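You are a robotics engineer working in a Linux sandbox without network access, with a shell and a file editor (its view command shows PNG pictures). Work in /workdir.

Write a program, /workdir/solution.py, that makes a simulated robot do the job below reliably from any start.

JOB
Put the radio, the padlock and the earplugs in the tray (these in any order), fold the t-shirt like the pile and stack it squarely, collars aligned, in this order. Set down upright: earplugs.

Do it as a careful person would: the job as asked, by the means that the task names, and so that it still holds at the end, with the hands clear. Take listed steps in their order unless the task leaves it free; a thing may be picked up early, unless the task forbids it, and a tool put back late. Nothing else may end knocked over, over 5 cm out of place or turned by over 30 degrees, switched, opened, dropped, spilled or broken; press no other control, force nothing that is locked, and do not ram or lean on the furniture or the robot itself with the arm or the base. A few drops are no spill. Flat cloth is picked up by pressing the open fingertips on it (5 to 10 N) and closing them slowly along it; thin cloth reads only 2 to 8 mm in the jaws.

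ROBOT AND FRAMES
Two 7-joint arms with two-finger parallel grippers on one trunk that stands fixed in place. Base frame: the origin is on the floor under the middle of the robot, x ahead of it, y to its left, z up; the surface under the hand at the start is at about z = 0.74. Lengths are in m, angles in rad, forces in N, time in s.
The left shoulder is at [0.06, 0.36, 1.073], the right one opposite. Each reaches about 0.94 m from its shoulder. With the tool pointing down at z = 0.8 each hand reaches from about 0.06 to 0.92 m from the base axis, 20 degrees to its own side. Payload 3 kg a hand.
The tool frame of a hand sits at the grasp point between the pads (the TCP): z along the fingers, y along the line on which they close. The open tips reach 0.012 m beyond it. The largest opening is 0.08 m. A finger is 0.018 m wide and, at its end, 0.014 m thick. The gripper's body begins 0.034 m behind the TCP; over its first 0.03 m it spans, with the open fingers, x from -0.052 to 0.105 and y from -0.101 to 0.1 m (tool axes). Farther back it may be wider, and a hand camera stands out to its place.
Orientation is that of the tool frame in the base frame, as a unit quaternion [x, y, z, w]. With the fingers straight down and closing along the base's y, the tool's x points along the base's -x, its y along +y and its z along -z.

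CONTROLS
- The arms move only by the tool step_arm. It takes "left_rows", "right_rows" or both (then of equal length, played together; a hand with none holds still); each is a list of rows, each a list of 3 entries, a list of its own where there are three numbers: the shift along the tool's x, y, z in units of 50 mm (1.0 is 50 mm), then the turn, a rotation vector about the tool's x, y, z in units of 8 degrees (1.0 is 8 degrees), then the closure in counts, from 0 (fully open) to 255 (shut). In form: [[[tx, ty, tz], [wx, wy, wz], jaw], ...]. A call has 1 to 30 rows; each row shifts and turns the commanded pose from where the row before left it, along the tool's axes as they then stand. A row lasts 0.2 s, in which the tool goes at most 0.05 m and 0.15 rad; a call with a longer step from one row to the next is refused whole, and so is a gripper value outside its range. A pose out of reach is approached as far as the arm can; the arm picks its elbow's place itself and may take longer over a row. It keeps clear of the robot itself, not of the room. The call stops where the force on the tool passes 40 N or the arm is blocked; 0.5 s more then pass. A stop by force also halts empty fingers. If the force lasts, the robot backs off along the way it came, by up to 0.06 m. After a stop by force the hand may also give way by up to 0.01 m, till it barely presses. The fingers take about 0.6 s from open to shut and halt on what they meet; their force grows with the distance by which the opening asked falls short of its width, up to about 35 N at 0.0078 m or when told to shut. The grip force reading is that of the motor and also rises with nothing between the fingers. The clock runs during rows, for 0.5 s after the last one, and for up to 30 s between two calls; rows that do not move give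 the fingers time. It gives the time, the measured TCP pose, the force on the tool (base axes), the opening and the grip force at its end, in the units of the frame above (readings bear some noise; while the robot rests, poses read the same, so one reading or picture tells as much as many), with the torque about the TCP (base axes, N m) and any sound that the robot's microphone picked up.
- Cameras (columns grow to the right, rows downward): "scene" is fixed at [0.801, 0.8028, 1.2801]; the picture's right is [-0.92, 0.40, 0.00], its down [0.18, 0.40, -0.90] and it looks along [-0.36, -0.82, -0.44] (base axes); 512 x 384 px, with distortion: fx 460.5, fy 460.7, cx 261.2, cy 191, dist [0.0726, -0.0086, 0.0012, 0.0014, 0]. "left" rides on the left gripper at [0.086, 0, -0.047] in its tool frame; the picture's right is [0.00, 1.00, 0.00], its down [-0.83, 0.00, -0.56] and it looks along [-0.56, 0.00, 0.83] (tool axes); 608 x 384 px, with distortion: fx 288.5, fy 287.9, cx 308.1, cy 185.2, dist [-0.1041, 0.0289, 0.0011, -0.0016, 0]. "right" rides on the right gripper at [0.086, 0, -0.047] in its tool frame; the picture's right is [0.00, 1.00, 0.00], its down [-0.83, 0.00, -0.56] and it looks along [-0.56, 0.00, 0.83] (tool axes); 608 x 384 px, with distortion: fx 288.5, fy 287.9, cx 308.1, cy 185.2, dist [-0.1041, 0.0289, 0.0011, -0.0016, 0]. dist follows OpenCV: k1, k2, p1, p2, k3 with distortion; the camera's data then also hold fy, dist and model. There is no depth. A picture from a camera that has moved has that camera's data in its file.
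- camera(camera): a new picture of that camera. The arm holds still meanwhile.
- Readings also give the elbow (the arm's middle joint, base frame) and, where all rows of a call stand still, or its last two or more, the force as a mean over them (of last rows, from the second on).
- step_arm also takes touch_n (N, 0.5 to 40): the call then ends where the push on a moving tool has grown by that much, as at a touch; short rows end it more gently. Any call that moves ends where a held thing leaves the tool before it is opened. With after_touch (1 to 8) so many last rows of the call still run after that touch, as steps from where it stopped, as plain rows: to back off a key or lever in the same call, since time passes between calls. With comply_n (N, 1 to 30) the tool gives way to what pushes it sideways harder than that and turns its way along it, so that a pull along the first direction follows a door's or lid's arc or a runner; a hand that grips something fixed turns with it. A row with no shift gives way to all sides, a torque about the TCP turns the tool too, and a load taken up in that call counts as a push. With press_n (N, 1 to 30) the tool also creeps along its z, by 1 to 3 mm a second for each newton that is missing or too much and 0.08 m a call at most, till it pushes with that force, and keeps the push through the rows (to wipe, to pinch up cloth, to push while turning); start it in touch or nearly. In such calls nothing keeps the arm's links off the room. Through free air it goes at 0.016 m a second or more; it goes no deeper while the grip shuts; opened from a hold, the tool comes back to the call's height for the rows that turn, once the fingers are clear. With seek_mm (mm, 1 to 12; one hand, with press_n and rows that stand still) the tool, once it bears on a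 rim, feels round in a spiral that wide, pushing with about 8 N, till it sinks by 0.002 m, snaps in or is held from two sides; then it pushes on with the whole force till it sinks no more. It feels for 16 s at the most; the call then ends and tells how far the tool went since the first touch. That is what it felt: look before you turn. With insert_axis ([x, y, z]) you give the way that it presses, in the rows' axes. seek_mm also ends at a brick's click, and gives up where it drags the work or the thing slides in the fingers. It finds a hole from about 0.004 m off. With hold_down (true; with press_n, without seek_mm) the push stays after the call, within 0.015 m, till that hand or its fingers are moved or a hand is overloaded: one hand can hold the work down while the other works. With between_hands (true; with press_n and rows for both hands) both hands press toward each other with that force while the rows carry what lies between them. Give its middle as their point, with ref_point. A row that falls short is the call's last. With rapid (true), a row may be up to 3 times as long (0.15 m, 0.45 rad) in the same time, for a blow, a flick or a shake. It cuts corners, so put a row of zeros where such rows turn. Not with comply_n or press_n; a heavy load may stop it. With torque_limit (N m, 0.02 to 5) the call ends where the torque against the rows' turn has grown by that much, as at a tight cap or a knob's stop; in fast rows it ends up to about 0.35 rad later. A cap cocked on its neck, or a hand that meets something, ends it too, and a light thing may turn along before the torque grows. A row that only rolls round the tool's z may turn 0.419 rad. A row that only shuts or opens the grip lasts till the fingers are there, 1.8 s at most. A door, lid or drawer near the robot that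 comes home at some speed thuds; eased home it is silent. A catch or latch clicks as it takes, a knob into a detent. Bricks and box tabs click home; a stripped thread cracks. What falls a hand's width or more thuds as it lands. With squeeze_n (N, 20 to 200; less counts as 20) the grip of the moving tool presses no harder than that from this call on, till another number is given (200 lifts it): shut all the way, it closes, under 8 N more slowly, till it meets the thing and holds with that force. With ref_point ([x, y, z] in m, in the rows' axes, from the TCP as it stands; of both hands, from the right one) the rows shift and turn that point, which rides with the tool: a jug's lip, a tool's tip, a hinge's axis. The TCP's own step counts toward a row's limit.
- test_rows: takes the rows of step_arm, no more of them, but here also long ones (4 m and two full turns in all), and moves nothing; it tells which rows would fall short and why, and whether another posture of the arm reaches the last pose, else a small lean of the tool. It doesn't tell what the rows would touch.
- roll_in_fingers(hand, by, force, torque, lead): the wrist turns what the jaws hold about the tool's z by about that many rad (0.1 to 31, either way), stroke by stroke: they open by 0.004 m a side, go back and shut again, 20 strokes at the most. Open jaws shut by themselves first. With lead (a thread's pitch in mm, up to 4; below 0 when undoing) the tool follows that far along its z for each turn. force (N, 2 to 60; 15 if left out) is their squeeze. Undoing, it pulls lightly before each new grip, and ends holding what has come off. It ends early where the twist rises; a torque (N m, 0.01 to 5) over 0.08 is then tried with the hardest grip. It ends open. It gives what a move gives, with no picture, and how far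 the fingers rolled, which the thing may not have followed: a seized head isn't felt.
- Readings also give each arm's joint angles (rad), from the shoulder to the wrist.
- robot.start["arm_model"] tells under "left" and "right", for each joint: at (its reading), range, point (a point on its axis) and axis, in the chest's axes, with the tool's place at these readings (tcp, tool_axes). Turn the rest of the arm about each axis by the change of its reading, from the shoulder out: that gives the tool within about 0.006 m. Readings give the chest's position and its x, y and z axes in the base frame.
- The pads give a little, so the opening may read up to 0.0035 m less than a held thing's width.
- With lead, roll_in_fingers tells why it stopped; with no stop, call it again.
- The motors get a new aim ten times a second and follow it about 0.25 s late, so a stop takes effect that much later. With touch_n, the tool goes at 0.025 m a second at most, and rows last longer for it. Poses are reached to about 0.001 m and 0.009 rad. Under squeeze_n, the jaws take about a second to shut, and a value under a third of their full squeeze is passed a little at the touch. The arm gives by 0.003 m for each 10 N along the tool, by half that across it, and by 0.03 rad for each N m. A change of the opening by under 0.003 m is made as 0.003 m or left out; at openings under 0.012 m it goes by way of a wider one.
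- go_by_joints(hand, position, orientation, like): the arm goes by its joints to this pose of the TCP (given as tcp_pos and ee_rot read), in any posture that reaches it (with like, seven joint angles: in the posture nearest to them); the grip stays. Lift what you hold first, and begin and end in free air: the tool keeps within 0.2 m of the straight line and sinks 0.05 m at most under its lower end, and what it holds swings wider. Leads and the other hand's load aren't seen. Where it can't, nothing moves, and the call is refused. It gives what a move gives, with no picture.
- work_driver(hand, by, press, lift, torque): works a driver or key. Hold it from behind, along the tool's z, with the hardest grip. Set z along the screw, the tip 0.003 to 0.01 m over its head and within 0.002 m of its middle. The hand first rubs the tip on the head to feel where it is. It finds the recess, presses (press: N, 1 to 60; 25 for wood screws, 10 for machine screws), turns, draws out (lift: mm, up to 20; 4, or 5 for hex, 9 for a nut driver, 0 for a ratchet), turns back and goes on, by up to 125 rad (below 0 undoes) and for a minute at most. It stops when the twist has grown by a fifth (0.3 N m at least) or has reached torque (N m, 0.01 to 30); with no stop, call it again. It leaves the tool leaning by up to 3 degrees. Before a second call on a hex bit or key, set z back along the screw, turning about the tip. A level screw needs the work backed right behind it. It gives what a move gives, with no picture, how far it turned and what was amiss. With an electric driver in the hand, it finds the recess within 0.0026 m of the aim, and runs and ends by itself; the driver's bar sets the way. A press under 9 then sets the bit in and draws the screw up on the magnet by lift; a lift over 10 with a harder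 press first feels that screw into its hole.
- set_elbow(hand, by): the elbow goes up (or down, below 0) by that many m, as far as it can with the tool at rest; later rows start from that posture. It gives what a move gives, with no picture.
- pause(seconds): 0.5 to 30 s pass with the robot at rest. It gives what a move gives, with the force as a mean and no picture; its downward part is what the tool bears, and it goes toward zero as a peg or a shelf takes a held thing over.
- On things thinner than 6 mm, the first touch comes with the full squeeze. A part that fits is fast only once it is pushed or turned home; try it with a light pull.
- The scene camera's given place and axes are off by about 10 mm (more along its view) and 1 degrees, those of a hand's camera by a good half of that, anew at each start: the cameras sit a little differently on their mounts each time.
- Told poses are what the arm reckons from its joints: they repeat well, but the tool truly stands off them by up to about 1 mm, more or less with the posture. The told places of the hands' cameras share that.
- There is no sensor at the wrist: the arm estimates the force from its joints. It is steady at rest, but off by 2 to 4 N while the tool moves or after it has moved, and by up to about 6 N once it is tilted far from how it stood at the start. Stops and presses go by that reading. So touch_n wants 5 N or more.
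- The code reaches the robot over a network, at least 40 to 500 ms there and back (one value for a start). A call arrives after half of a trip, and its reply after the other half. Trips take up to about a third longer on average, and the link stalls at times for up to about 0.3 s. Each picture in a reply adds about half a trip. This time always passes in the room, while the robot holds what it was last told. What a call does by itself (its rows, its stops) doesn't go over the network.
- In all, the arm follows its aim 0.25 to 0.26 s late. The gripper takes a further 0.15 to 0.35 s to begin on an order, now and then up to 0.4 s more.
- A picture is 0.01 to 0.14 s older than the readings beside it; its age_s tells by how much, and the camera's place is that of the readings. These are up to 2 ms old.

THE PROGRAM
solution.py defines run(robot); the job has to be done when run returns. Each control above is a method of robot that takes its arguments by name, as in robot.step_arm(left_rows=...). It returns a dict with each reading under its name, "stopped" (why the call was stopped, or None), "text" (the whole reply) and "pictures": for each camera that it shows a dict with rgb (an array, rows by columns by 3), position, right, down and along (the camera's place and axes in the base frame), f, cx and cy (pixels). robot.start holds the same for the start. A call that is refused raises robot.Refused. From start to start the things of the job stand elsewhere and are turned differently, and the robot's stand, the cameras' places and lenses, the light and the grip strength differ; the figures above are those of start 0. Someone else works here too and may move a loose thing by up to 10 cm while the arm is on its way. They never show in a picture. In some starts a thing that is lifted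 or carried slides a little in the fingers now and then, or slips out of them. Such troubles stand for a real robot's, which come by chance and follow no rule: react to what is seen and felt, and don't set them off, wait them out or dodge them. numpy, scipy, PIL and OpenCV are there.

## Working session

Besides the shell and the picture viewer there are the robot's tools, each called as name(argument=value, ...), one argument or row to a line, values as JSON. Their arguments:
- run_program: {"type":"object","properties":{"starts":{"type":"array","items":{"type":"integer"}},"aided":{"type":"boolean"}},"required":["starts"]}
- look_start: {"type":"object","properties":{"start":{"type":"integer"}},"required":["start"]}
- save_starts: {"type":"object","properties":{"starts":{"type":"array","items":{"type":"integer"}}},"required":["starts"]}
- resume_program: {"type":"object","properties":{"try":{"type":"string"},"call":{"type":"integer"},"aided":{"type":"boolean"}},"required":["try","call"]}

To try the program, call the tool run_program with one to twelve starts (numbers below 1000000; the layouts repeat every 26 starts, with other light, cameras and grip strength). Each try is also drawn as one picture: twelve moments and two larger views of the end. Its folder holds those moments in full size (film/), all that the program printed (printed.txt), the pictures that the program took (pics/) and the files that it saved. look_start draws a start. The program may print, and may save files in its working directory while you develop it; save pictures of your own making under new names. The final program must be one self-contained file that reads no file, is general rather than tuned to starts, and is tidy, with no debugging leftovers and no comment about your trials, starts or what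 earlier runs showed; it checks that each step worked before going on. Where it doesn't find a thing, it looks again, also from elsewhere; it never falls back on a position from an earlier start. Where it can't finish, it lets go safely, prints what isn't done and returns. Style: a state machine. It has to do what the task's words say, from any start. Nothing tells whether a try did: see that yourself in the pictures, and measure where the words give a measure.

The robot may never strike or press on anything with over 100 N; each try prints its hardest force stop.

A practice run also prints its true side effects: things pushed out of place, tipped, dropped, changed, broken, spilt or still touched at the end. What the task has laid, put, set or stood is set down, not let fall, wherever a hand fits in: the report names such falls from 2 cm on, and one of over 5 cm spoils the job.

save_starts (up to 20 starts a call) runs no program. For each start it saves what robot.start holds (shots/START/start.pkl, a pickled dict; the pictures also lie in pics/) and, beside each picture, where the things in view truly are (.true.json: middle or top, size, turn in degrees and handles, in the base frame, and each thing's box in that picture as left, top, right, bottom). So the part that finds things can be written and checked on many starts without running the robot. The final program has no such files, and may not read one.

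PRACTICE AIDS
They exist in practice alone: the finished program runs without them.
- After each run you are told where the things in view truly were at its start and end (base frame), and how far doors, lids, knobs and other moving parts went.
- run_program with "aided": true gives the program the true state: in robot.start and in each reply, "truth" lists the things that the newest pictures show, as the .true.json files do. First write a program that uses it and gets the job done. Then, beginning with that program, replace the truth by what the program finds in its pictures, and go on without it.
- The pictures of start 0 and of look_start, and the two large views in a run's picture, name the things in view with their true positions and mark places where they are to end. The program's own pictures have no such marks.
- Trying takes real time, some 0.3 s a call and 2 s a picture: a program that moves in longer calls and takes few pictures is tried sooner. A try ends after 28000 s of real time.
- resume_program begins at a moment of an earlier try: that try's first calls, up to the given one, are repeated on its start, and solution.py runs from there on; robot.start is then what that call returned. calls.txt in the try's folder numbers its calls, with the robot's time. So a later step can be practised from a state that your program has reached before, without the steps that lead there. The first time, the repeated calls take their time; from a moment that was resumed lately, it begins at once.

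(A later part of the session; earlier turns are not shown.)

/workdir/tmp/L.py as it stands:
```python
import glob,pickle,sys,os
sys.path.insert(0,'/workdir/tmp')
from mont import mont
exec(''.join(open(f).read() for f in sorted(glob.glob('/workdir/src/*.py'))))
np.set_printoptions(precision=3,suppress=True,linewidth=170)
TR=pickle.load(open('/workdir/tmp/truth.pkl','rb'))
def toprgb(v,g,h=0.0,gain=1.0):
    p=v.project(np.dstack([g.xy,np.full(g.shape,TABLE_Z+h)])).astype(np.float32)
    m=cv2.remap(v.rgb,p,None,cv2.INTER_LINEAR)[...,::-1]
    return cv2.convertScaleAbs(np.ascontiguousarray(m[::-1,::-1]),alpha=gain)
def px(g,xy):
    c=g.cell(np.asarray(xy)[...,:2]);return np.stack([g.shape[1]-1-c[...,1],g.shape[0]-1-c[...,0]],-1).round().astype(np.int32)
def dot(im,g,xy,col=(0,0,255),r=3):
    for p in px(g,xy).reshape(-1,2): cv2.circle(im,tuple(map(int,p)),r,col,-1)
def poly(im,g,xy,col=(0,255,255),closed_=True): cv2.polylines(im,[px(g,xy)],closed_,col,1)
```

```bash
cd /workdir && export PYTHONPATH=$PYTHONPATH:tmp; cut -c1-230 runs/049_start33/log.txt | grep -v "^left_\|^right_\|^chest"; python3 tmp/S.py tmp/b.png 1 2.2 049_start33:0
```

```text
STATE return_pile after #176 cpu 0.5
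PUSH 0.021 0.6 0.07 False
  #177 [363.9|4] go_b n= {'hand': 'left'} l:[0.512 0.144 0.91 ] g80.1 F[-1.  1. -0.] r:[ 0.42 -0.32  1.08] g80.1 F[1. 0. 1.] 
  #178 [365.0|6] step n=2 {'rapid': True} l:[0.513 0.145 0.83 ] g80.1 F[-2.  1.  1.] 
  #179 [366.6|7] step n=4  l:[0.512 0.144 0.761] g80.1 F[-0.  0.  1.] 
  #180 [368.6|11] step n=6  l:[0.503 0.224 0.762] g80.1 F[-0. -2.  3.] 
   P end [([0.486, 0.34, 0.771], -80.0, 0), ([0.496, 0.342, 0.75], -81.0, 0)]
  #182 [374.5|23] go_b n= {'hand': 'right'} l:[0.502 0.224 0.762] g80.1 F[-1. -0.  3.] r:[0.332 0.184 0.84 ] g80.1 F[-0.  0.  2.] 
  #183 look right shot 0
  #184 [376.3|28] step n=2  r:[0.333 0.183 0.91 ] g80.1 F[1. 2. 0.] 
  #185 [380.0|35] go_b n= {'hand': 'right'} l:[0.502 0.224 0.762] g79.8 F[-1.  0.  1.] r:[ 0.42 -0.32  1.08] g80.1 F[ 2.  2. -0.] 
  #186 [381.8|37] step n=5  l:[0.505 0.204 0.908] g80.1 F[-0.  1. -1.] 
PUSH 0.021 0.6 0.03 False
  #187 [382.8|38] step n=1  l:[0.507 0.194 0.911] g80.1 F[-0.  1. -1.] 
  #188 [384.2|39] step n=2 {'rapid': True} l:[0.507 0.195 0.83 ] g80.1 F[-2.  1.  1.] 
  #189 [385.7|40] step n=4  l:[0.507 0.194 0.761] g80.1 F[-1.  1.  1.] 
  #190 [388.9|44] step n=12  l:[0.499 0.261 0.763] g80.1 F[-3. -5.  9.] 
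   P end [([0.482, 0.377, 0.771], -79.0, 0), ([0.491, 0.378, 0.75], -80.0, 0)]
  #192 [391.1|48] step n=5  l:[0.501 0.243 0.906] g80.1 F[ 0.  1. -1.] 
PUSH 0.021 0.3 0.07 False
  #193 [392.4|49] go_b n= {'hand': 'left'} l:[0.503 0.231 0.91 ] g80.1 F[-0.  1. -1.] r:[ 0.42  -0.319  1.08 ] g80.1 F[ 1.  1. -0.] 
  #194 [393.6|50] step n=2 {'rapid': True} l:[0.502 0.231 0.829] g80.1 F[-0. -0. -1.] 
  #195 [395.2|51] step n=4  l:[0.502 0.231 0.762] g80.1 F[-1.  1. -0.] 
  #196 [397.2|53] step n=6  l:[0.495 0.299 0.766] g80.1 F[ 1. -4.  7.] 
   P end [([0.479, 0.415, 0.771], -79.0, 0), ([0.488, 0.417, 0.75], -80.0, 0)]
  #198 [399.3|55] step n=5  l:[0.496 0.282 0.906] g80.1 F[-1.  1. -0.] 
PUSH 0.018 0.0 0.07 False
  #199 [400.9|57] go_b n= {'hand': 'left'} l:[0.498 0.269 0.91 ] g80.1 F[-2.  0. -1.] r:[ 0.42  -0.319  1.08 ] g80.1 F[0. 1. 3.] 
  #200 [402.0|57] step n=2 {'rapid': True} l:[0.498 0.27  0.83 ] g80.1 F[-1.  1. -0.] 
  #201 [403.6|58] step n=4  l:[0.497 0.269 0.758] g80.1 F[-1. -1. -1.] 
  #202 [405.6|60] step n=6  l:[0.49  0.339 0.759] g80.1 F[-1. -1.  0.] 
   P end [([0.475, 0.456, 0.771], -79.0, 0), ([0.484, 0.458, 0.75], -80.0, 0)]
  #204 [407.7|63] step n=5  l:[0.493 0.318 0.909] g80.1 F[-1.  0. -1.] 
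   SHIRT -> finish [[0.769, 0.023, 0.011], [0.744, -0.015, 0.008], [0.684, -0.051, 0.013], [0.629, 0.098, 0.019], [0.784, 0.003, 0.008]] open 0.27 top 0.781 c [0.664, -0.004] PILE [([0.475, 0.456], -79.0), ([0.484, 0.458], -80.0)]
   area 0.0476 sheet (array([ 0.582, -0.005]), array([0.477, 0.352]), 0.011) packet (array([ 0.672, -0.004]), array([0.23 , 0.208]), np.float64(0.019)) pile (array([0.476, 0.452]), array([0.233, 0.2  ]), np.float64(0.118)) goal (a
```

View /workdir/tmp/b.png

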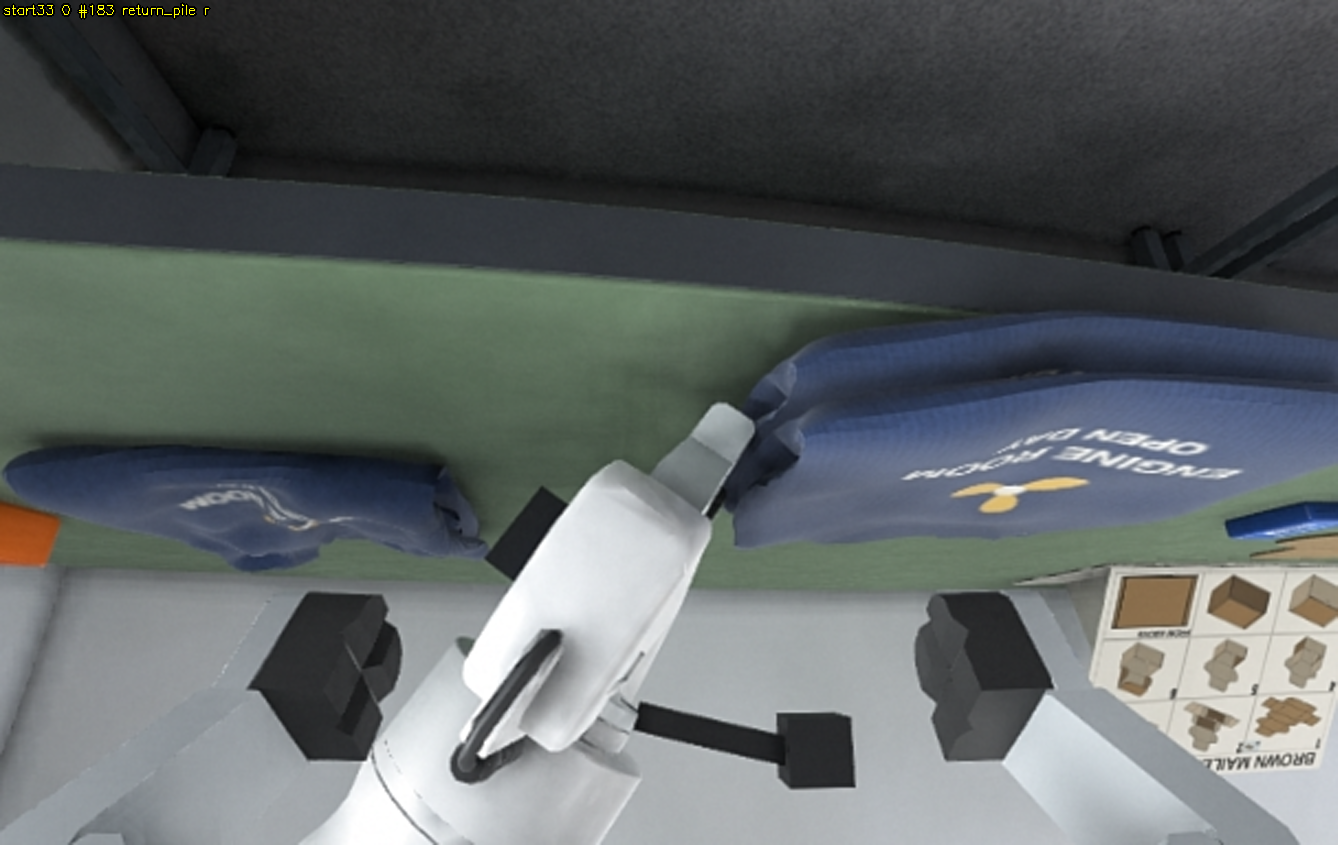

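```bash
cd /workdir && wc -l src/*.py && cat src/k_shirt.py
```

```text
   130 src/a_head.py
   235 src/b_view.py
   272 src/c_arm.py
   251 src/d_scene.py
   120 src/e_items.py
   124 src/f_shirt.py
   163 src/g_cloth.py
   292 src/j_job.py
   482 src/k_shirt.py
     4 src/z_run.py
  2073 total

    # ------------------------------------------------------------ the t-shirt: opening it out

    def lane(self, half):
        """The middle and the half width of the free strip between tray and pile that is nearest to straight ahead."""
        low, high = self.table.across(self.tray.corners).max(), self.table.across(self.pile.corners).min()
        half = min(half, (high - low) / 2)
        return float(np.clip(0.0, low + half, high - half)), half

    def spot(self, deep, across):
        """A place on the table, counted from its edge or, where that is very near, from the hands' nearest work."""
        return self.table.place(deep + max(0.0, 0.36 - self.table.edge), across)

    def pair(self, across, *stations):
        """Paths for both hands, facing each other, through stations of depth, half distance and height."""
        return {h: [pose(self.spot(deep, across + SIDE[h] * half), height, self.table.yaw - SIDE[h] * QUARTER)
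                    for deep, half, height in stations] for h in HANDS}

    def see(self, views, height=0.004):
        return Shirt(views, self.table, self.spot(0.25, self.lane(1.0)[0]), [self.tray, self.pile], height)

    def overview(self):
        """The t-shirt as both hands see it from high up; after each miss they look from elsewhere."""
        body, middle = self.body, self.lane(0.3)[0] + (0.0, 0.12, -0.12)[self.troubles["t-shirt"] % 3]
        low = [h for h in HANDS if body.pose(h)[2] < TABLE_Z + 0.12]
        if low:
            body.travel({h: [raised(body.pose(h), 0.13)] for h in low})
        deep = max(0.13, self.table.deep(self.sheet.centre if self.sheet else self.spot(0.26, 0)) - 0.13)
        goals = {h: pose(self.table.place(deep, middle + SIDE[h] * 0.175), 0.45, self.table.yaw, -0.3) for h in HANDS}
        if self.heap is not None or not body.move({h: [p] for h, p in goals.items()}, speed=0.4, spin=1.6, opening=0.08):
            for hand in sorted(HANDS, key=lambda h: SIDE[h] * body.pose(h)[1]):
                self.go(hand, [goals[hand]])
        return self.see([body.look(h) for h in HANDS], 0.012 if self.sheet or self.halved else 0.005)

    def read_shirt(self):
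        """See how the t-shirt lies and choose the step that fits."""
        shirt = self.shirt = self.overview()
        self.troubles["t-shirt"] = 0
        self.packet = shirt.packet() if self.halved else None
        if self.packet:
            return "line_up"
        if self.home and np.linalg.norm(self.home.centre - self.pile.centre) > 0.04:
            return "return_pile"
        self.sheet = self.spread_sheet()
        if self.sheet and shirt.printed() is None:
            return self.next_fold()
        face_up, self.sheet, self.folds = self.sheet is not None, None, 0
        if self.heap or self.tow:
            return "tow_tip"
        if self.table.deep(shirt.outline).min() < 0.009 and self.table.deep(shirt.centre) < 0.26:
            self.goal = 0.07
            return "shift_shirt"
        self.halved, hem = False, shirt.body(self.table.inward, 0.12)
        if hem and abs(hem.half[1] - Shirt.HALF) < 0.022 and not face_up and self.shakes < 3:
            return "shake_out"
        return "take_pair" if self.laid_out else "take_tip"

    def tow_tip(self):
        """Take the tip at the heap's near left and tow it round to the right, so that another tip trails behind.

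        A tip beyond the right hand's reach is towed the first part of the way by the left hand.
        """
        table, inward, left, yaw = self.table, self.table.inward, self.table.left, self.table.yaw
        self.park("left")
        if self.tow:
            (tip, middle), into, shift = self.tow, inward, np.zeros(2)
        else:
            tip, into = self.shirt.tip(lambda xy: xy @ unit(left - inward))
            middle = table.place(min(table.deep(self.shirt.centre), max(0.24, 0.62 - table.edge)),
                                 max(table.across(self.shirt.centre), -0.03 if table.edge < 0.42 else 0.01))
            shift = middle - self.shirt.centre
        view = self.overlook(tip, 0.3, ["right"])
        if view:
            tip, into = self.see([view], 0.006).tip(lambda xy: -np.linalg.norm(xy - tip))
        grip, turning = tip + 0.02 * into, middle - 0.2 * inward + 0.03 * left
        hand = "right" if self.body.arms["right"].lean(pose(grip, 0.017)) < 0.2 else "left"
        self.make_way(hand, grip, turning)
        turned = self.cloth.yaw(hand, [grip], left_of(into), angle_of(into))
        self.cloth.pinch({hand: (pose(grip, 0.017, turned), 0 * into)}, 0.03)
        path = [pose(grip, 0.06, turned), pose(grip + shift, 0.06, turned)]
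        if hand == "left":
            path += [pose(turning, 0.06, yaw), pose(turning, 0.022, yaw)]
        else:
            path += [pose(turning, 0.07, yaw), pose(middle - 0.18 * inward - 0.14 * left, 0.07, yaw + 0.8),
                     pose(middle - 0.1 * inward - 0.27 * left, 0.08, yaw + QUARTER)]
        self.heap = None
        try:
            self.cloth.carry({hand: path}, spin=1.0)
        finally:
            self.tow = self.body.pose(hand)[:2], middle
        if hand == "left":
            self.cloth.release([hand])
            return "tow_tip"
        self.tow, self.tail = None, ("left", middle + 0.02 * inward, 0.22, unit(inward + 0.7 * left))
        return "take_second"

    def take_tip(self):
        """Take a near tip with the right hand: on the right, or on the left to turn the print to the table."""
        table, arm = self.table, self.body.arms["right"]
        way = (1 if self.shirt.printed() else -1) * table.left - table.inward
        tip, into = self.shirt.tip(lambda xy: 0.15 * xy @ way - arm.lean(pose(xy, 0.017)) - (table.deep(xy) < 0.009))
        self.park("left", far=True)
        self.cloth.pinch({"right": self.cloth.tip_grip("right", tip, into, 0.018, table.yaw + 0.8)}, 0.03)
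        return "hoist"

    def hoist(self):
        """Let the t-shirt hang from one hand, then trail it toward that hand's side, which lays its lowest tip bare."""
        hand = "right" if self.cloth.holds("right") else "left"
        side, (middle, room) = SIDE[hand], self.lane(0.29)
        self.body.grip({OTHER[hand]: 0.08})
        self.park(OTHER[hand], far=True)
        here, yaw = self.body.pose(hand), self.table.yaw - side * QUARTER
        self.cloth.carry({hand: [raised(here, max(0.35, here[2] - TABLE_Z)),
                                 pose(self.spot(0.19, middle - side * 0.13), 0.58, yaw)]}, spin=1.0)
        self.cloth.carry({hand: [pose(self.spot(0.18, middle + side * 0.03), 0.42, yaw),
                                 pose(self.spot(0.16, middle + side * (room - 0.04)), 0.2, yaw)]})
        self.tail = OTHER[hand], self.spot(0.17, middle + side * (room - 0.46)), 0.3, -side * self.table.left
        return "take_second"

    def take_second(self):
        """Take the trailing tip with the free hand."""
        hand, above, height, trail = self.tail
        yaw = self.table.yaw - SIDE[hand] * QUARTER
        self.body.travel({hand: [pose(above, height, yaw, -0.15)]}, speed=0.4, spin=1.5, opening=0.08)
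        tip, into = self.see([self.body.look(hand)], 0.006).tip(lambda xy: xy @ trail)
        self.cloth.pinch({hand: self.cloth.tip_grip(hand, tip, into, 0.011, yaw)}, 0.028)
        return "open_out"

    def take_pair(self):
        """Where opening out has not laid the hem bare, take the tip that hung lowest and the one farthest from it."""
        table = self.table
        lowest = self.shirt.tip(lambda xy: -0.5 * table.deep(xy) - (table.deep(xy) < 0.009))
        tips = sorted((lowest, self.shirt.tip(lambda xy: np.linalg.norm(xy - lowest[0]))), key=lambda t: -table.across(t[0]))
        self.laid_out = False
        self.cloth.pinch({h: self.cloth.tip_grip(h, *tip, 0.015, table.yaw - SIDE[h] * QUARTER)
                          for h, tip in zip(HANDS, tips)}, 0.03)
        return "open_out"

    def open_out(self):
        """Let the t-shirt hang between the hands and draw it onto the table, which leaves its hem near and smooth."""
        middle, room = self.lane(0.29)
        half = min(0.23, room - 0.03)
        start = max(-0.04, 0.305 - self.table.edge)
        low = 0.27 if start < -0.025 else 0.365
        start -= self.table.deep(self.spot(0, 0))
        end = self.farthest(middle, start + 0.42, half, 0.05, 0.35)
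        self.cloth.carry(self.pair(middle, (0.12, 0.17, 0.25), (start + 0.02, 0.23, 0.4)), speed=0.3, spin=1.0)
        self.cloth.carry(self.pair(middle, (start, 0.23, low), (start + 0.09, 0.23, low - 0.09),
                                   (start + 0.24, half, low / 2 - 0.025), (end, half, 0.05)), speed=0.25)
        self.cloth.release(HANDS)
        self.laid_out, self.shakes = True, 0
        return "read_shirt"

    def shake_out(self):
        """Lift the t-shirt by the corners of its hem and lay it toward the robot, which leaves it flat."""
        box, middle = self.shirt.body(self.table.inward, 0.12), self.lane(0.25)[0]
        self.laid_out, self.shakes = False, self.shakes + 1
        self.cloth.pinch({h: (pose(box.point(0.03 - box.half[0], SIDE[h] * (box.half[1] - 0.022)), 0.017,
                                   box.angle - SIDE[h] * QUARTER), -box.along) for h in HANDS}, 0.028)
        far = self.farthest(middle, 0.505, 0.155, 0.48, 1.0)
        end = min(0.03, far - 0.46)
        self.cloth.carry(self.pair(middle, (0.12, 0.135, 0.15), (0.2, 0.155, 0.5)), speed=0.3)
        self.cloth.carry(self.pair(middle, (far, 0.155, 0.485)), spin=1.0)
        self.cloth.carry(self.pair(middle, *[(far, 0.155, 0.478)] * 3, (far - 0.15, 0.155, 0.32), (end + 0.05, 0.155, 0.05),
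                                   (end, 0.155, 0.022)), spin=1.0)
        self.cloth.release(HANDS)
        return "read_shirt"

    def farthest(self, across, deep, half, height, lean):
        """The depth, up to the given one, that the pair of hands reaches without leaning by more than so much."""
        while deep > 0 and any(self.body.arms[h].lean(path[0]) > lean
                               for h, path in self.pair(across, (deep, half, height)).items()):
            deep -= 0.005
        return deep

    # ------------------------------------------------------------ the t-shirt: folding it

    def spread_sheet(self):
        """The box of the body from hem to collar, where the t-shirt lies spread at full length; else None."""
        shirt, box = self.shirt, self.sheet
        if box is None:
            box = shirt.body(self.table.inward, 0.19)
            if box is None or abs(box.half[1] - Shirt.HALF) > 0.012:
                return None
        elif self.folds >= 4 and self.overhang() > 0.01:
            box = shirt.midline(box)
        neck, hem = shirt.neck(box), box.point(-box.half[0], 0)
        if neck is None and self.sheet:
            end = shirt.reach(box.centre, box.along, np.linspace(-0.06, 0.06, 13)).max()
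            neck = box.point(end, 0) if abs(end - box.half[0]) < 0.04 else None
        if neck is None:
            return None
        along = unit(neck - hem)
        near = shirt.reach(neck, -along, np.linspace(-0.05, 0.05, 5))
        overhangs = self.table.deep(neck - near.max() * along) < 0.012
        if near.min() < (0.3 if overhangs else 0.43) or shirt.area < 0.16 * near.min():
            return None
        length = max(2 * box.half[0] if self.sheet else Shirt.LENGTH, near.max()) if overhangs else np.median(near)
        return Solid(neck - length / 2 * along, angle_of(along), (length / 2, Shirt.HALF), 0.0)

    def flap(self):
        """The next part of a side to fold in: that side's hand, where to take the part and where to lay it.

        The sleeves come first, then the hem's corners, which go a little farther in, then whatever still juts out.
        """
        shirt = self.shirt
        sheet = shirt.midline(self.sheet) if self.folds >= 4 else self.sheet
        hem = Solid(sheet.point(-sheet.half[0], 0), sheet.angle, (0, 0), 0.0)
        outline = hem.local(shirt.outline)
        for part, hand in itertools.product(("sleeve", "corner", "rest") if self.folds < 8 else (), HANDS):
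            side = SIDE[hand]
            if part == "sleeve":
                reaches = shirt.reach(hem.centre, side * left_of(hem.along), -side * np.linspace(0.31, 0.37, 5))
                ahead, reach, limit, fold = 0.34, np.median(reaches), 0.14, 0.1
            elif part == "corner":
                ahead, reach = outline[np.argmax(outline @ (-0.9, side))] * (1, side) + (0.016, 0)
                limit, fold = 0.114, 0.085
            else:
                ahead, reach = outline[np.argmax(outline @ (-0.03, side))] * (1, side)
                limit, fold = 0.12 + 0.03 * ahead, 0.092
            if reach > limit:
                width = reach - 0.023
                ahead += max(0.0, 0.014 - self.table.deep(hem.point(ahead, side * width)))
                return hand, hem.point(ahead, side * width), hem.point(ahead, side * min(2 * fold - width, width - 0.06))
        return None

    def next_fold(self):
        """The hem has to lie on the table for the sides to be folded, and to hang over its edge for the last fold."""
        flap = self.flap()
        if flap and (self.overhang() < 0.03 or self.table.deep(flap[1]) > 0.04):
            return "fold_side"
        self.goal = self.overhang() + 0.015 if flap else -self.setback()
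        self.folds = self.folds if flap else max(4, self.folds)
        return "shift_shirt" if self.goal else "fold_half"

    def fold_side(self):
        own, grip, landing = self.flap()
        out, arms = SIDE[own] * left_of(self.sheet.along), self.body.arms
        hand = min(HANDS, key=lambda h: max(arms[h].lean(pose(xy, 0.02)) for xy in (grip, landing)) + 0.3 * (h != own))
        if hand != own:
            self.park(own, far=True)
        yaw = self.cloth.yaw(hand, [grip, landing], out)
        self.folds += 1
        self.cloth.pinch({hand: (pose(grip, 0.017, yaw), out)}, 0.028)
        self.cloth.carry({hand: self.cloth.arc(grip, landing, yaw)}, speed=0.12)
        self.cloth.release([hand])
        return "read_shirt"

    def collar_grips(self):
        """For each hand a grip on its corner at the strip's collar end."""
        sheet, grips = self.sheet, {}
        for hand in HANDS:
            out = heading(sheet.angle + SIDE[hand] * 0.6)
            grip = self.shirt.corner(heading(sheet.angle + SIDE[hand] * 0.75)) - 0.028 * out
            grips[hand] = pose(grip, 0.017, angle_of(out) - SIDE[hand] * QUARTER, 0.2), out
        return grips

    def overhang(self):
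        """By how much the strip's hem reaches past the table's edge."""
        return -self.table.deep(self.sheet.point(-self.sheet.half[0], 0))

    def setback(self):
        """How far to draw the strip back for its hem to hang over the edge and both hands to reach its collar end."""
        grips = self.collar_grips()
        for back in np.arange(0, 0.3, 0.005):
            shift = -back * self.table.inward
            if self.overhang() + back > OVERHANG - 0.005 and all(
                    self.body.arms[h].lean(p + np.r_[0.015 * out + shift, 0, 0, 0, 0]) < 0.03 for h, (p, out) in grips.items()):
                break
        return back and back + 0.012

    def shift_shirt(self):
        """Slide the t-shirt inward or outward, pressing as near to its leading end as can be."""
        table, shirt, sheet = self.table, self.shirt, self.sheet
        axis, shift = sheet or Solid(shirt.centre, table.yaw, (0, 0), 0.0), self.goal * table.inward
        hand = "left" if table.across(axis.centre) > -0.06 else "right"
        inside = shirt.grid.depth(shirt.mask)
        press = max((axis.point(ahead, 0) for ahead in np.arange(-0.2, 0.1, 0.005)), key=lambda xy: (
            min(table.deep([xy, xy + shift]).min(), 0.07), min(shirt.grid.read(inside, xy), 0.05),
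            -max(self.body.arms[hand].lean(pose(p, 0.02)) for p in (xy, xy + shift)), xy @ shift))
        self.park(OTHER[hand])
        self.cloth.slide(hand, [pose(xy, 0, axis.angle) for xy in (press, press + shift)], (0.03 if sheet else 0.05, 0.016), 7)
        self.sheet = sheet and sheet.shifted(shift)
        return "read_shirt"

    def fold_half(self):
        """Fold the collar end over onto the hem, where the collar falls open over the edge; then slide the packet in.

        Lifting the collar end draws the strip in until no more of it hangs over the edge than is safe.
        """
        strip, grips, paths = self.shirt.midline(self.sheet), self.collar_grips(), {}
        crease = self.overhang() - OVERHANG
        self.cloth.pinch(grips, 0.03)
        for hand, (grip, _) in grips.items():
            ahead, aside = strip.local(grip[:2]) + (0, SIDE[hand] * 0.005)
            paths[hand] = [pose(strip.point(crease + share * ahead, aside), height, *grip[3:]) for share, height in TURNOVER]
        self.cloth.carry(paths, speed=0.15)
        self.cloth.release(HANDS)
        self.halved = True
        self.packet = Solid(strip.point(crease - 0.12, 0), strip.angle + math.pi, (0.12, 0.105), 0.03)
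        self.body.travel({h: [raised(self.body.pose(h), 0.17)] for h in HANDS})
        self.park("right")
        press = strip.point(crease - 0.085, 0)
        shift = (0.225 - self.table.deep(press)) * self.table.inward
        self.cloth.slide("left", [pose(xy, 0, strip.angle) for xy in (press, press + shift)])
        self.packet = self.packet.shifted(shift)
        return "line_up"

    # ------------------------------------------------------------ the t-shirt: stacking it

    @staticmethod
    def astride(box, ahead, height):
        """Poses for both hands, facing each other across the axis of the packet or the pile."""
        return {h: pose(box.point(ahead, SIDE[h] * 0.078), height, box.angle - SIDE[h] * QUARTER, 0.12) for h in HANDS}

    def strain(self, poses):
        return max(self.body.arms[h].lean(p) for h, p in poses.items())

    def station(self, pile, margin):
        """Where the packet has to lie for both hands to draw it onto a pile that stands so; None if they cannot."""
        table = self.table
        across = table.across(pile.corners).min() - 0.15 - margin
        station = Solid(table.place(table.deep(pile.corners).max() + 0.03, across), table.yaw, self.packet.half, 0.03)
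        roomy = across > table.across(self.tray.corners).max() + 0.17 + margin / 2
        reached = (self.strain(self.astride(station, margin - 0.1, 0.02)) < 0.03
                   and self.strain(self.astride(pile, 0.135 + margin, 0.15)) < 0.5)
        return station if roomy and reached else None

    def berth(self, view):
        """The nearest place at which both hands reach over the pile and to which it can be pushed; or None."""
        pile, table = self.pile, self.table
        if self.station(pile, self.margin - 0.02):
            return pile
        grid = Grid.around(pile.centre, 0.3, 0.003)
        top = view.top(grid)
        clutter = grid.xy[opened(top.seen & ~top.table, 3) & (pile.distance(grid.xy) > 0.03) & table.covers(grid)]
        ways = [heading(table.yaw + a) for a in np.radians(np.arange(180, 281, 5))]
        ways = [way for way in ways if self.cloth.can_shove(pile, way, clutter)]
        places = []
        for way in ways:
            along = (pile.shifted(length * way) for length in np.arange(0.03, 0.5, 0.01))
            places += itertools.islice((p for p in along if table.deep(p.centre) > 0.11 and self.station(p, self.margin)), 1)
        places.sort(key=lambda place: np.linalg.norm(place.centre - pile.centre))
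        return next(filter(self.returnable, places), next(iter(places), None))

    def see_pile(self, height=PILE_HEIGHT):
        view = self.overlook(self.pile.centre, 0.38, ["left"]) or self.body.look("left")
        pile = find_pile([view], self.pile, height)
        if pile is None:
            raise Trouble("the pile does not show as it should")
        self.pile = pile
        return view

    def see_packet(self):
        view = self.overlook(self.packet.centre, 0.36, ["left"]) or self.body.look("left")
        self.shirt = Shirt([view], self.table, self.packet.centre, [self.tray, self.pile], 0.015)
        self.packet = self.shirt.packet()
        if self.packet is None:
            raise Trouble("the folded t-shirt has lost its shape")

    def line_up(self):
        """Choose the next move that brings the pile within reach of both hands and the packet beside it."""
        self.park("right")
        view = self.see_pile()
        self.home = self.home or self.pile
        berth = self.berth(view)
        if berth is None and self.table.deep(self.pile.centre) > 0.22:
            return "pull_pile"
        if berth is None:
            self.margin -= 0.012
            return "line_up" if self.margin > -0.02 else self.give_up()
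        self.see_packet()
        station = self.station(berth, self.margin) or self.station(berth, self.margin - 0.02)
        offset, twist = station.local(self.packet.centre), wrap(station.angle - self.packet.angle)
        if (abs(twist) > 0.2 or not -0.02 < offset[0] < 0.04 or not -0.03 < offset[1] < 0.025
                or self.strain(self.astride(self.packet, -0.105, 0.02)) > 0.05):
            self.goal = station
            return "slide_packet"
        self.goal = berth
        return "stack" if berth is self.pile else "push_pile"

    def slide_packet(self):
        """Twist the packet round, so that its collar points away, and slide it to its station."""
        packet, goal = self.packet, self.goal
        hand = min(HANDS, key=lambda h: np.linalg.norm(self.shoulders[h][:2] - goal.centre))
        outward = goal.centre - self.shoulders[hand][:2]
        offset = goal.local(goal.centre - max(0.0, np.linalg.norm(outward) - 0.765) * unit(outward))
        twist = wrap(goal.angle - packet.angle)
        yaw = angle_of(outward) - SIDE[hand] * 0.8 - twist / 2
        pivot = packet.centre + max(0.0, 0.17 - self.table.deep(packet.centre)) * self.table.inward
        turning = [pose(pivot, 0, yaw), pose(pivot, 0, yaw + twist)] if abs(twist) > 0.8 else []
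        self.make_way(hand, packet.centre, goal.centre)
        self.cloth.slide(hand, [pose(packet.point(*offset), 0, yaw), *turning,
                                pose(goal.point(*offset) + 0.04 * (goal.centre - packet.centre), 0, yaw + 1.03 * twist)])
        self.packet = goal
        return "line_up"

    def pull_pile(self):
        """Draw a pile whose far side is out of reach nearer by pressing on its top, along which the fingers slip."""
        outward = self.pile.centre - self.shoulders["left"][:2]
        way, yaw = -unit(outward), angle_of(outward)
        press = self.pile.centre + max(-0.02, np.linalg.norm(outward) - 0.79) * way
        self.cloth.slide("left", [pose(xy, 0, yaw) for xy in (press, press + 0.11 * way)], (0.06, 0.054), 8, 0.02)
        self.pile = self.pile.shifted(0.06 * way)
        return "line_up"

    def push_pile(self):
        shift = self.goal.centre - self.pile.centre
        self.stopover = self.stopover or self.pile
        start = self.cloth.pusher(self.pile, unit(shift))
        self.pile = self.pile.shifted(self.cloth.shove("left", start, unit(shift), np.linalg.norm(shift)))
        return "line_up"

    def stack(self):
        """Lift the packet by its fold, with its open end trailing, and draw it onto the pile over the far edge."""
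        packet, pile, grips = self.packet, self.pile, {}
        for hand, grip in self.astride(packet, 0.0, 0.017).items():
            fold = self.shirt.reach(grip[:2], -packet.along, (-0.006, 0, 0.006)).mean()
            grips[hand] = grip - np.r_[(fold - 0.034) * packet.along, 0, 0, 0, 0], -packet.along
        self.body.travel({h: [raised(p, 0.25) + np.r_[SIDE[h] * 0.04 * self.table.left, 0, 0, 0, 0]]
                          for h, (p, _) in grips.items()}, speed=0.35, spin=1.6)
        self.cloth.pinch(grips, 0.047, press=8)

        def over(box, *stations):
            return {h: [self.astride(box, packet.local(grips[h][0][:2])[0] + ahead, height)[h]
                        + np.r_[(left + SIDE[h] * 0.003) * left_of(box.along), 0, 0, 0, 0]
                        for ahead, left, height in stations] for h in HANDS}

        self.cloth.carry(over(packet, *LIFTING), speed=0.15)
        self.cloth.carry(over(pile, LAYING[0]), speed=0.12)
        self.cloth.carry(over(pile, *LAYING[1:]), speed=0.1)
        self.cloth.release(HANDS, 0.04)
        self.body.travel({h: [raised(self.body.pose(h), 0.2)] for h in HANDS}, speed=0.15)
        return "check_stack"

    def check_stack(self):
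        """See whether the t-shirt covers the pile squarely, with its collar the same way."""
        under = self.pile
        self.park("right")
        self.see_pile(STACK_HEIGHT)
        overlap = np.abs(under.local(self.pile.corners)).max(0) - under.half
        self.stacked = overlap.max() < 0.033 and abs(wrap(self.pile.angle - under.angle)) < 0.2
        self.ending = True
        return "return_pile"

    def legs(self, stack, goal, slack):
        """The pushes on the stack's near side and on its right that lead to a goal, as ways and lengths."""
        shift = goal.centre - stack.centre
        forward = self.table.yaw + wrap(stack.angle - self.table.yaw, QUARTER)
        slants = np.array([heading(forward + SLANT), heading(forward + QUARTER - SLANT)])
        lengths = np.linalg.solve(slants.T, shift)
        if lengths.min() > slack:
            return list(zip(slants, lengths))
        facing = max((forward, forward + QUARTER), key=lambda angle: shift @ heading(angle))
        way = heading(facing + np.clip(wrap(angle_of(shift) - facing), -SLANT, SLANT))
        return [(way, shift @ way)] if shift @ way > slack else []

    def returnable(self, stack):
        """Whether a few pushes would bring a stack from there to where the pile stands now."""
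        for _ in range(4):
            legs = self.legs(stack, self.pile, 0.025)
            push = next(self.cloth.nudges(stack, legs, (0.6,)), None)
            if push is None:
                return not legs
            stack = stack.shifted(push[3] * push[4])
        return False

    def return_pile(self):
        """Push the pile, with or without the t-shirt on it, back along the way it came to where it stood."""
        legs = self.stopover and self.legs(self.pile, self.stopover, 0.025)
        if not legs:
            self.stopover, legs = None, self.legs(self.pile, self.home, 0.014)
        if not legs:
            return "finish" if self.ending else "read_shirt"
        for hand, start, twist, way, length in self.cloth.nudges(self.pile, legs):
            self.park(OTHER[hand], far=hand == "right")
            if self.go(hand, [raised(start, 0.17)], twist):
                self.pile = self.pile.shifted(self.cloth.shove(hand, start, way, length))
                self.park("right")
                self.see_pile(self.pile.height)
                return "return_pile"
        raise Trouble("no hand gets behind the pile")
```

```bash
cd /workdir && cat src/g_cloth.py
```

```text
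class ClothMoves:
    """The ways in which the hands take, carry and push cloth."""

    def __init__(self, body):
        self.body, self.taken = body, {}

    def yaw(self, hand, places, closing, near=None):
        """A yaw at which the fingers close along a direction and the camera stays off the table at these places."""
        arm, near = self.body.arms[hand], self.body.pose(hand)[3] if near is None else near

        def cost(yaw):
            dip = max(arm.leaned(pose(xy, 0.016, yaw))[4] for xy in places)
            return abs(yaw - near) + 100 * max(0.0, dip - 0.15)

        return min(arm.yaws(np.mean(places, 0), angle_of(closing) + QUARTER, math.pi), key=cost)

    def tip_grip(self, hand, tip, into, inset, near):
        """A grip on a tip; where the hand has to lean to get there, it closes square to its lean."""
        place, arm = tip + inset * into, self.body.arms[hand]
        closing = left_of(into if arm.lean(pose(place, 0.017)) < 0.05 else place - arm.shoulder[:2])
        return pose(place, 0.017, self.yaw(hand, [place], closing, near)), np.zeros(2)

    def pinch(self, grips, opening, press=7, floor=0.0):
        """Take cloth with each of the hands; one that comes up empty tries again with a wider reach."""
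        self.taken.update({h: p for h, (p, _) in grips.items()})
        for attempt in range(3):
            self.gather({h: (p - np.r_[0.004 * attempt * out, 0, 0, 0, 0], out) for h, (p, out) in grips.items()},
                        opening + 0.009 * attempt, press + attempt, floor, 0.04 if attempt else 0.13)
            grips = {h: grip for h, grip in grips.items() if not self.holds(h)}
            if not grips:
                return
            self.body.move({h: [raised(self.body.pose(h), floor + 0.04)] for h in grips}, speed=0.1)
        raise Trouble("the fingers took no cloth")

    def gather(self, grips, opening, press, floor, approach):
        """Press the open fingers on cloth and close them.

        Each hand's grip is the pose where its fingers are to meet and the way to the finger that is to do the
        moving; where that is zero, both move alike.
        """
        body = self.body
        starts = {h: p + np.r_[out * opening / 2, 0, 0, 0, 0] for h, (p, out) in grips.items()}
        if max(body.arms[h].lean(p) for h, p in starts.items()) > 0.5:
            raise Trouble("the cloth lies out of reach")
        body.travel({h: [raised(p, floor + approach), raised(p, floor + min(approach, 0.06))] for h, p in starts.items()},
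                    speed=0.35, spin=1.6, opening=opening)
        body.move({h: [raised(p, floor + 0.022)] for h, p in starts.items()}, speed=0.15)
        rows = {}
        for hand, (_, out) in grips.items():
            shift = body.axes(hand).T @ np.r_[-out * opening / 8, 0] / 0.05 + (0.004, 0, 0)
            closing = [[shift.tolist(), [0, 0, 0], body.counts(opening * share)] for share in (0.75, 0.5, 0.25, 0.0)]
            rows[hand + "_rows"] = ([[[0, 0, 0], [0, 0, 0], body.jaws[hand]]] * 4 + closing
                                    + [[[-0.004, 0, 0], [0, 0, 0], 255]] * 3)
            body.jaws[hand] = 255
        body.reply = body.robot.step_arm(**rows, press_n=press)

    def holds(self, hand):
        return self.body.jaws[hand] == 255 and self.body.gap(hand) > 0.0012

    def carry(self, paths, **options):
        arrived = self.body.move(paths, **options)
        if not arrived and all(self.holds(h) and np.linalg.norm(self.body.pose(h)[:3] - p[-1][:3]) < 0.05
                               for h, p in paths.items()):
            self.body.move({h: p[-1:] for h, p in paths.items()}, speed=0.1)
            arrived = all(np.linalg.norm(self.body.pose(h)[:3] - p[-1][:3]) < 0.02 for h, p in paths.items())
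        if not all(map(self.holds, paths)):
            raise Trouble("the cloth left the fingers")
        if not arrived:
            raise Trouble(f"the cloth did not arrive ({self.body.reply['stopped'] or 'out of reach'})")

    def release(self, hands, opening=0.03):
        body = self.body
        body.play({h: [body.pose(h) + (0, 0, rise, 0, 0, 0) for rise in (0.001, 0.003, 0.004)] for h in hands},
                  {h: [body.counts(opening)] * 3 for h in hands})

    def put_back(self):
        """Bring what the hands still hold back to where they took it, and let go there."""
        here = {h: self.body.pose(h) for h in HANDS if self.holds(h)}
        if here:
            self.body.move({h: [raised(self.taken[h], min(0.15, p[2] - TABLE_Z)), raised(self.taken[h], 0.025)]
                            for h, p in here.items()}, speed=0.15)
            self.release(here)

    def slide(self, hand, path, heights=(0.028, 0.022), press=5, speed=0.125):
        """Press the open fingers on cloth at the path's first pose and push it over the table along the rest.

        The fingers feel for the cloth between the two heights.
        """
        body, (high, low) = self.body, heights
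        body.travel({hand: [raised(path[0], high + 0.11), raised(path[0], high + 0.04)]}, speed=0.35, spin=1.6, opening=0.08)
        body.move({hand: [raised(path[0], high)]}, speed=0.15)
        body.move({hand: [raised(path[0], low)]}, touch_n=7)
        here = body.pose(hand)
        steps = [here] * 3 + body.sample({hand: [raised(p, here[2] - TABLE_Z) for p in path[1:]]}, 0.2 * speed, 0.14)[hand]
        body.play({hand: steps}, {hand: [0] * len(steps)}, press_n=press)
        body.travel({hand: [raised(body.pose(hand), high + 0.11)]})

    @staticmethod
    def contact(pile, way):
        """Where open fingers meet the pile either side of the line through its middle, and the angle they face."""
        def entry(offset):
            line = pile.centre + offset * left_of(way) - np.arange(0, 0.25, 0.001)[:, None] * way
            return line[np.argmax(pile.distance(line) > 0)]

        left, right = min(((entry(d), entry(-d)) for d in np.arange(0.02, 0.042, 0.002)),
                          key=lambda ends: abs(np.linalg.norm(ends[0] - ends[1]) - 0.08))
        return (left + right) / 2, angle_of(left - right) - QUARTER

    def pusher(self, pile, way):
        """The left hand's pose, a little behind the pile, from which it pushes that one way."""
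        (touch, facing), arm = self.contact(pile, way), self.body.arms["left"]
        place = touch - 0.01 * heading(facing) - RUN_UP * way
        yaw = min(arm.yaws(place, facing), key=abs, default=None)
        if yaw is None:
            return pose(place, 0.018, min(arm.yaws(place, facing, math.pi), key=abs))
        poses = [pose(place, 0.018, yaw, pitch) for pitch in (0.0, -0.08, -0.16)]
        return next((p for p in poses if arm.lean(p) == 0), poses[-1])

    def can_shove(self, pile, way, clutter):
        """Whether the left hand reaches behind the pile, with its fingers clear of these points."""
        start = self.pusher(pile, way)
        fingers = Solid(start[:2], start[3], (0.009, 0.054), 0.0)
        return self.body.arms["left"].lean(start) < 0.03 and fingers.distance(clutter).min(initial=1.0) > 0.012

    def nudges(self, stack, legs, leans=(0.6, 0.45, 0.3)):
        """Ways to push the stack along one of the legs, leaning back so that only the fingertips meet it.

        Each is the hand, its start, its elbow's twist, the way and the length.
        """
        body = self.body
        for lean, share, (way, length), hand, half_turn, twist in itertools.product(
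                leans, (1.0, 0.6, 0.3), legs, HANDS, (-1, 1), (0.0, 0.5, -0.5)):
            touch, facing = self.contact(stack, way)
            start = pose(touch - 0.014 * heading(facing) - RUN_UP * way, 0.027 - 0.01 * lean,
                         wrap(facing) + half_turn * math.pi, -lean)
            end = start + np.r_[(RUN_UP + share * length) * way, 0, 0, 0, 0]
            if body.arms[hand].lean(end) > 0 or (share < 1 and share * length < 0.025):
                continue
            joints = body.posture(hand, raised(start, 0.17), twist, ())
            if (joints is not None and body.shoulder_room(hand, joints) > 0.155
                    and body.foresee(hand, [start, end], (raised(start, 0.17), joints), False)[0] > 0.008):
                yield hand, start, twist, way, share * length

    def shove(self, hand, start, way, length):
        """Come down to the start, push one way over the table and draw back; tell by how much the hand pushed."""
        body, back = self.body, np.r_[RUN_UP * way, 0, 0, 0, 0]
        body.travel({hand: [raised(start, 0.17), raised(start, 0.09)]}, speed=0.35, spin=1.6, opening=0.08)
        body.move({hand: [raised(start, 0.055)]}, speed=0.12)
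        if body.move({hand: [start]}, touch_n=8):
            body.move({hand: [start + back * (1 + length / RUN_UP)]}, speed=0.07)
        here = body.pose(hand)
        body.travel({hand: [here - 0.7 * back, raised(here - 0.7 * back, 0.17)]})
        return max(0.0, (here - start)[:2] @ way - RUN_UP) * way

    @staticmethod
    def arc(start, end, yaw, pitch=0.0, land=0.024, lift=0.8, count=7):
        """The way of an edge that is turned over from start to end."""
        radius = np.linalg.norm(end - start) / 2
        return [pose(start + (end - start) * (1 - math.cos(t)) / 2,
                     0.016 + lift * radius * math.sin(t) + (land - 0.016) * t / math.pi, yaw, pitch)
                for t in np.linspace(0, math.pi, count)[1:]]
```

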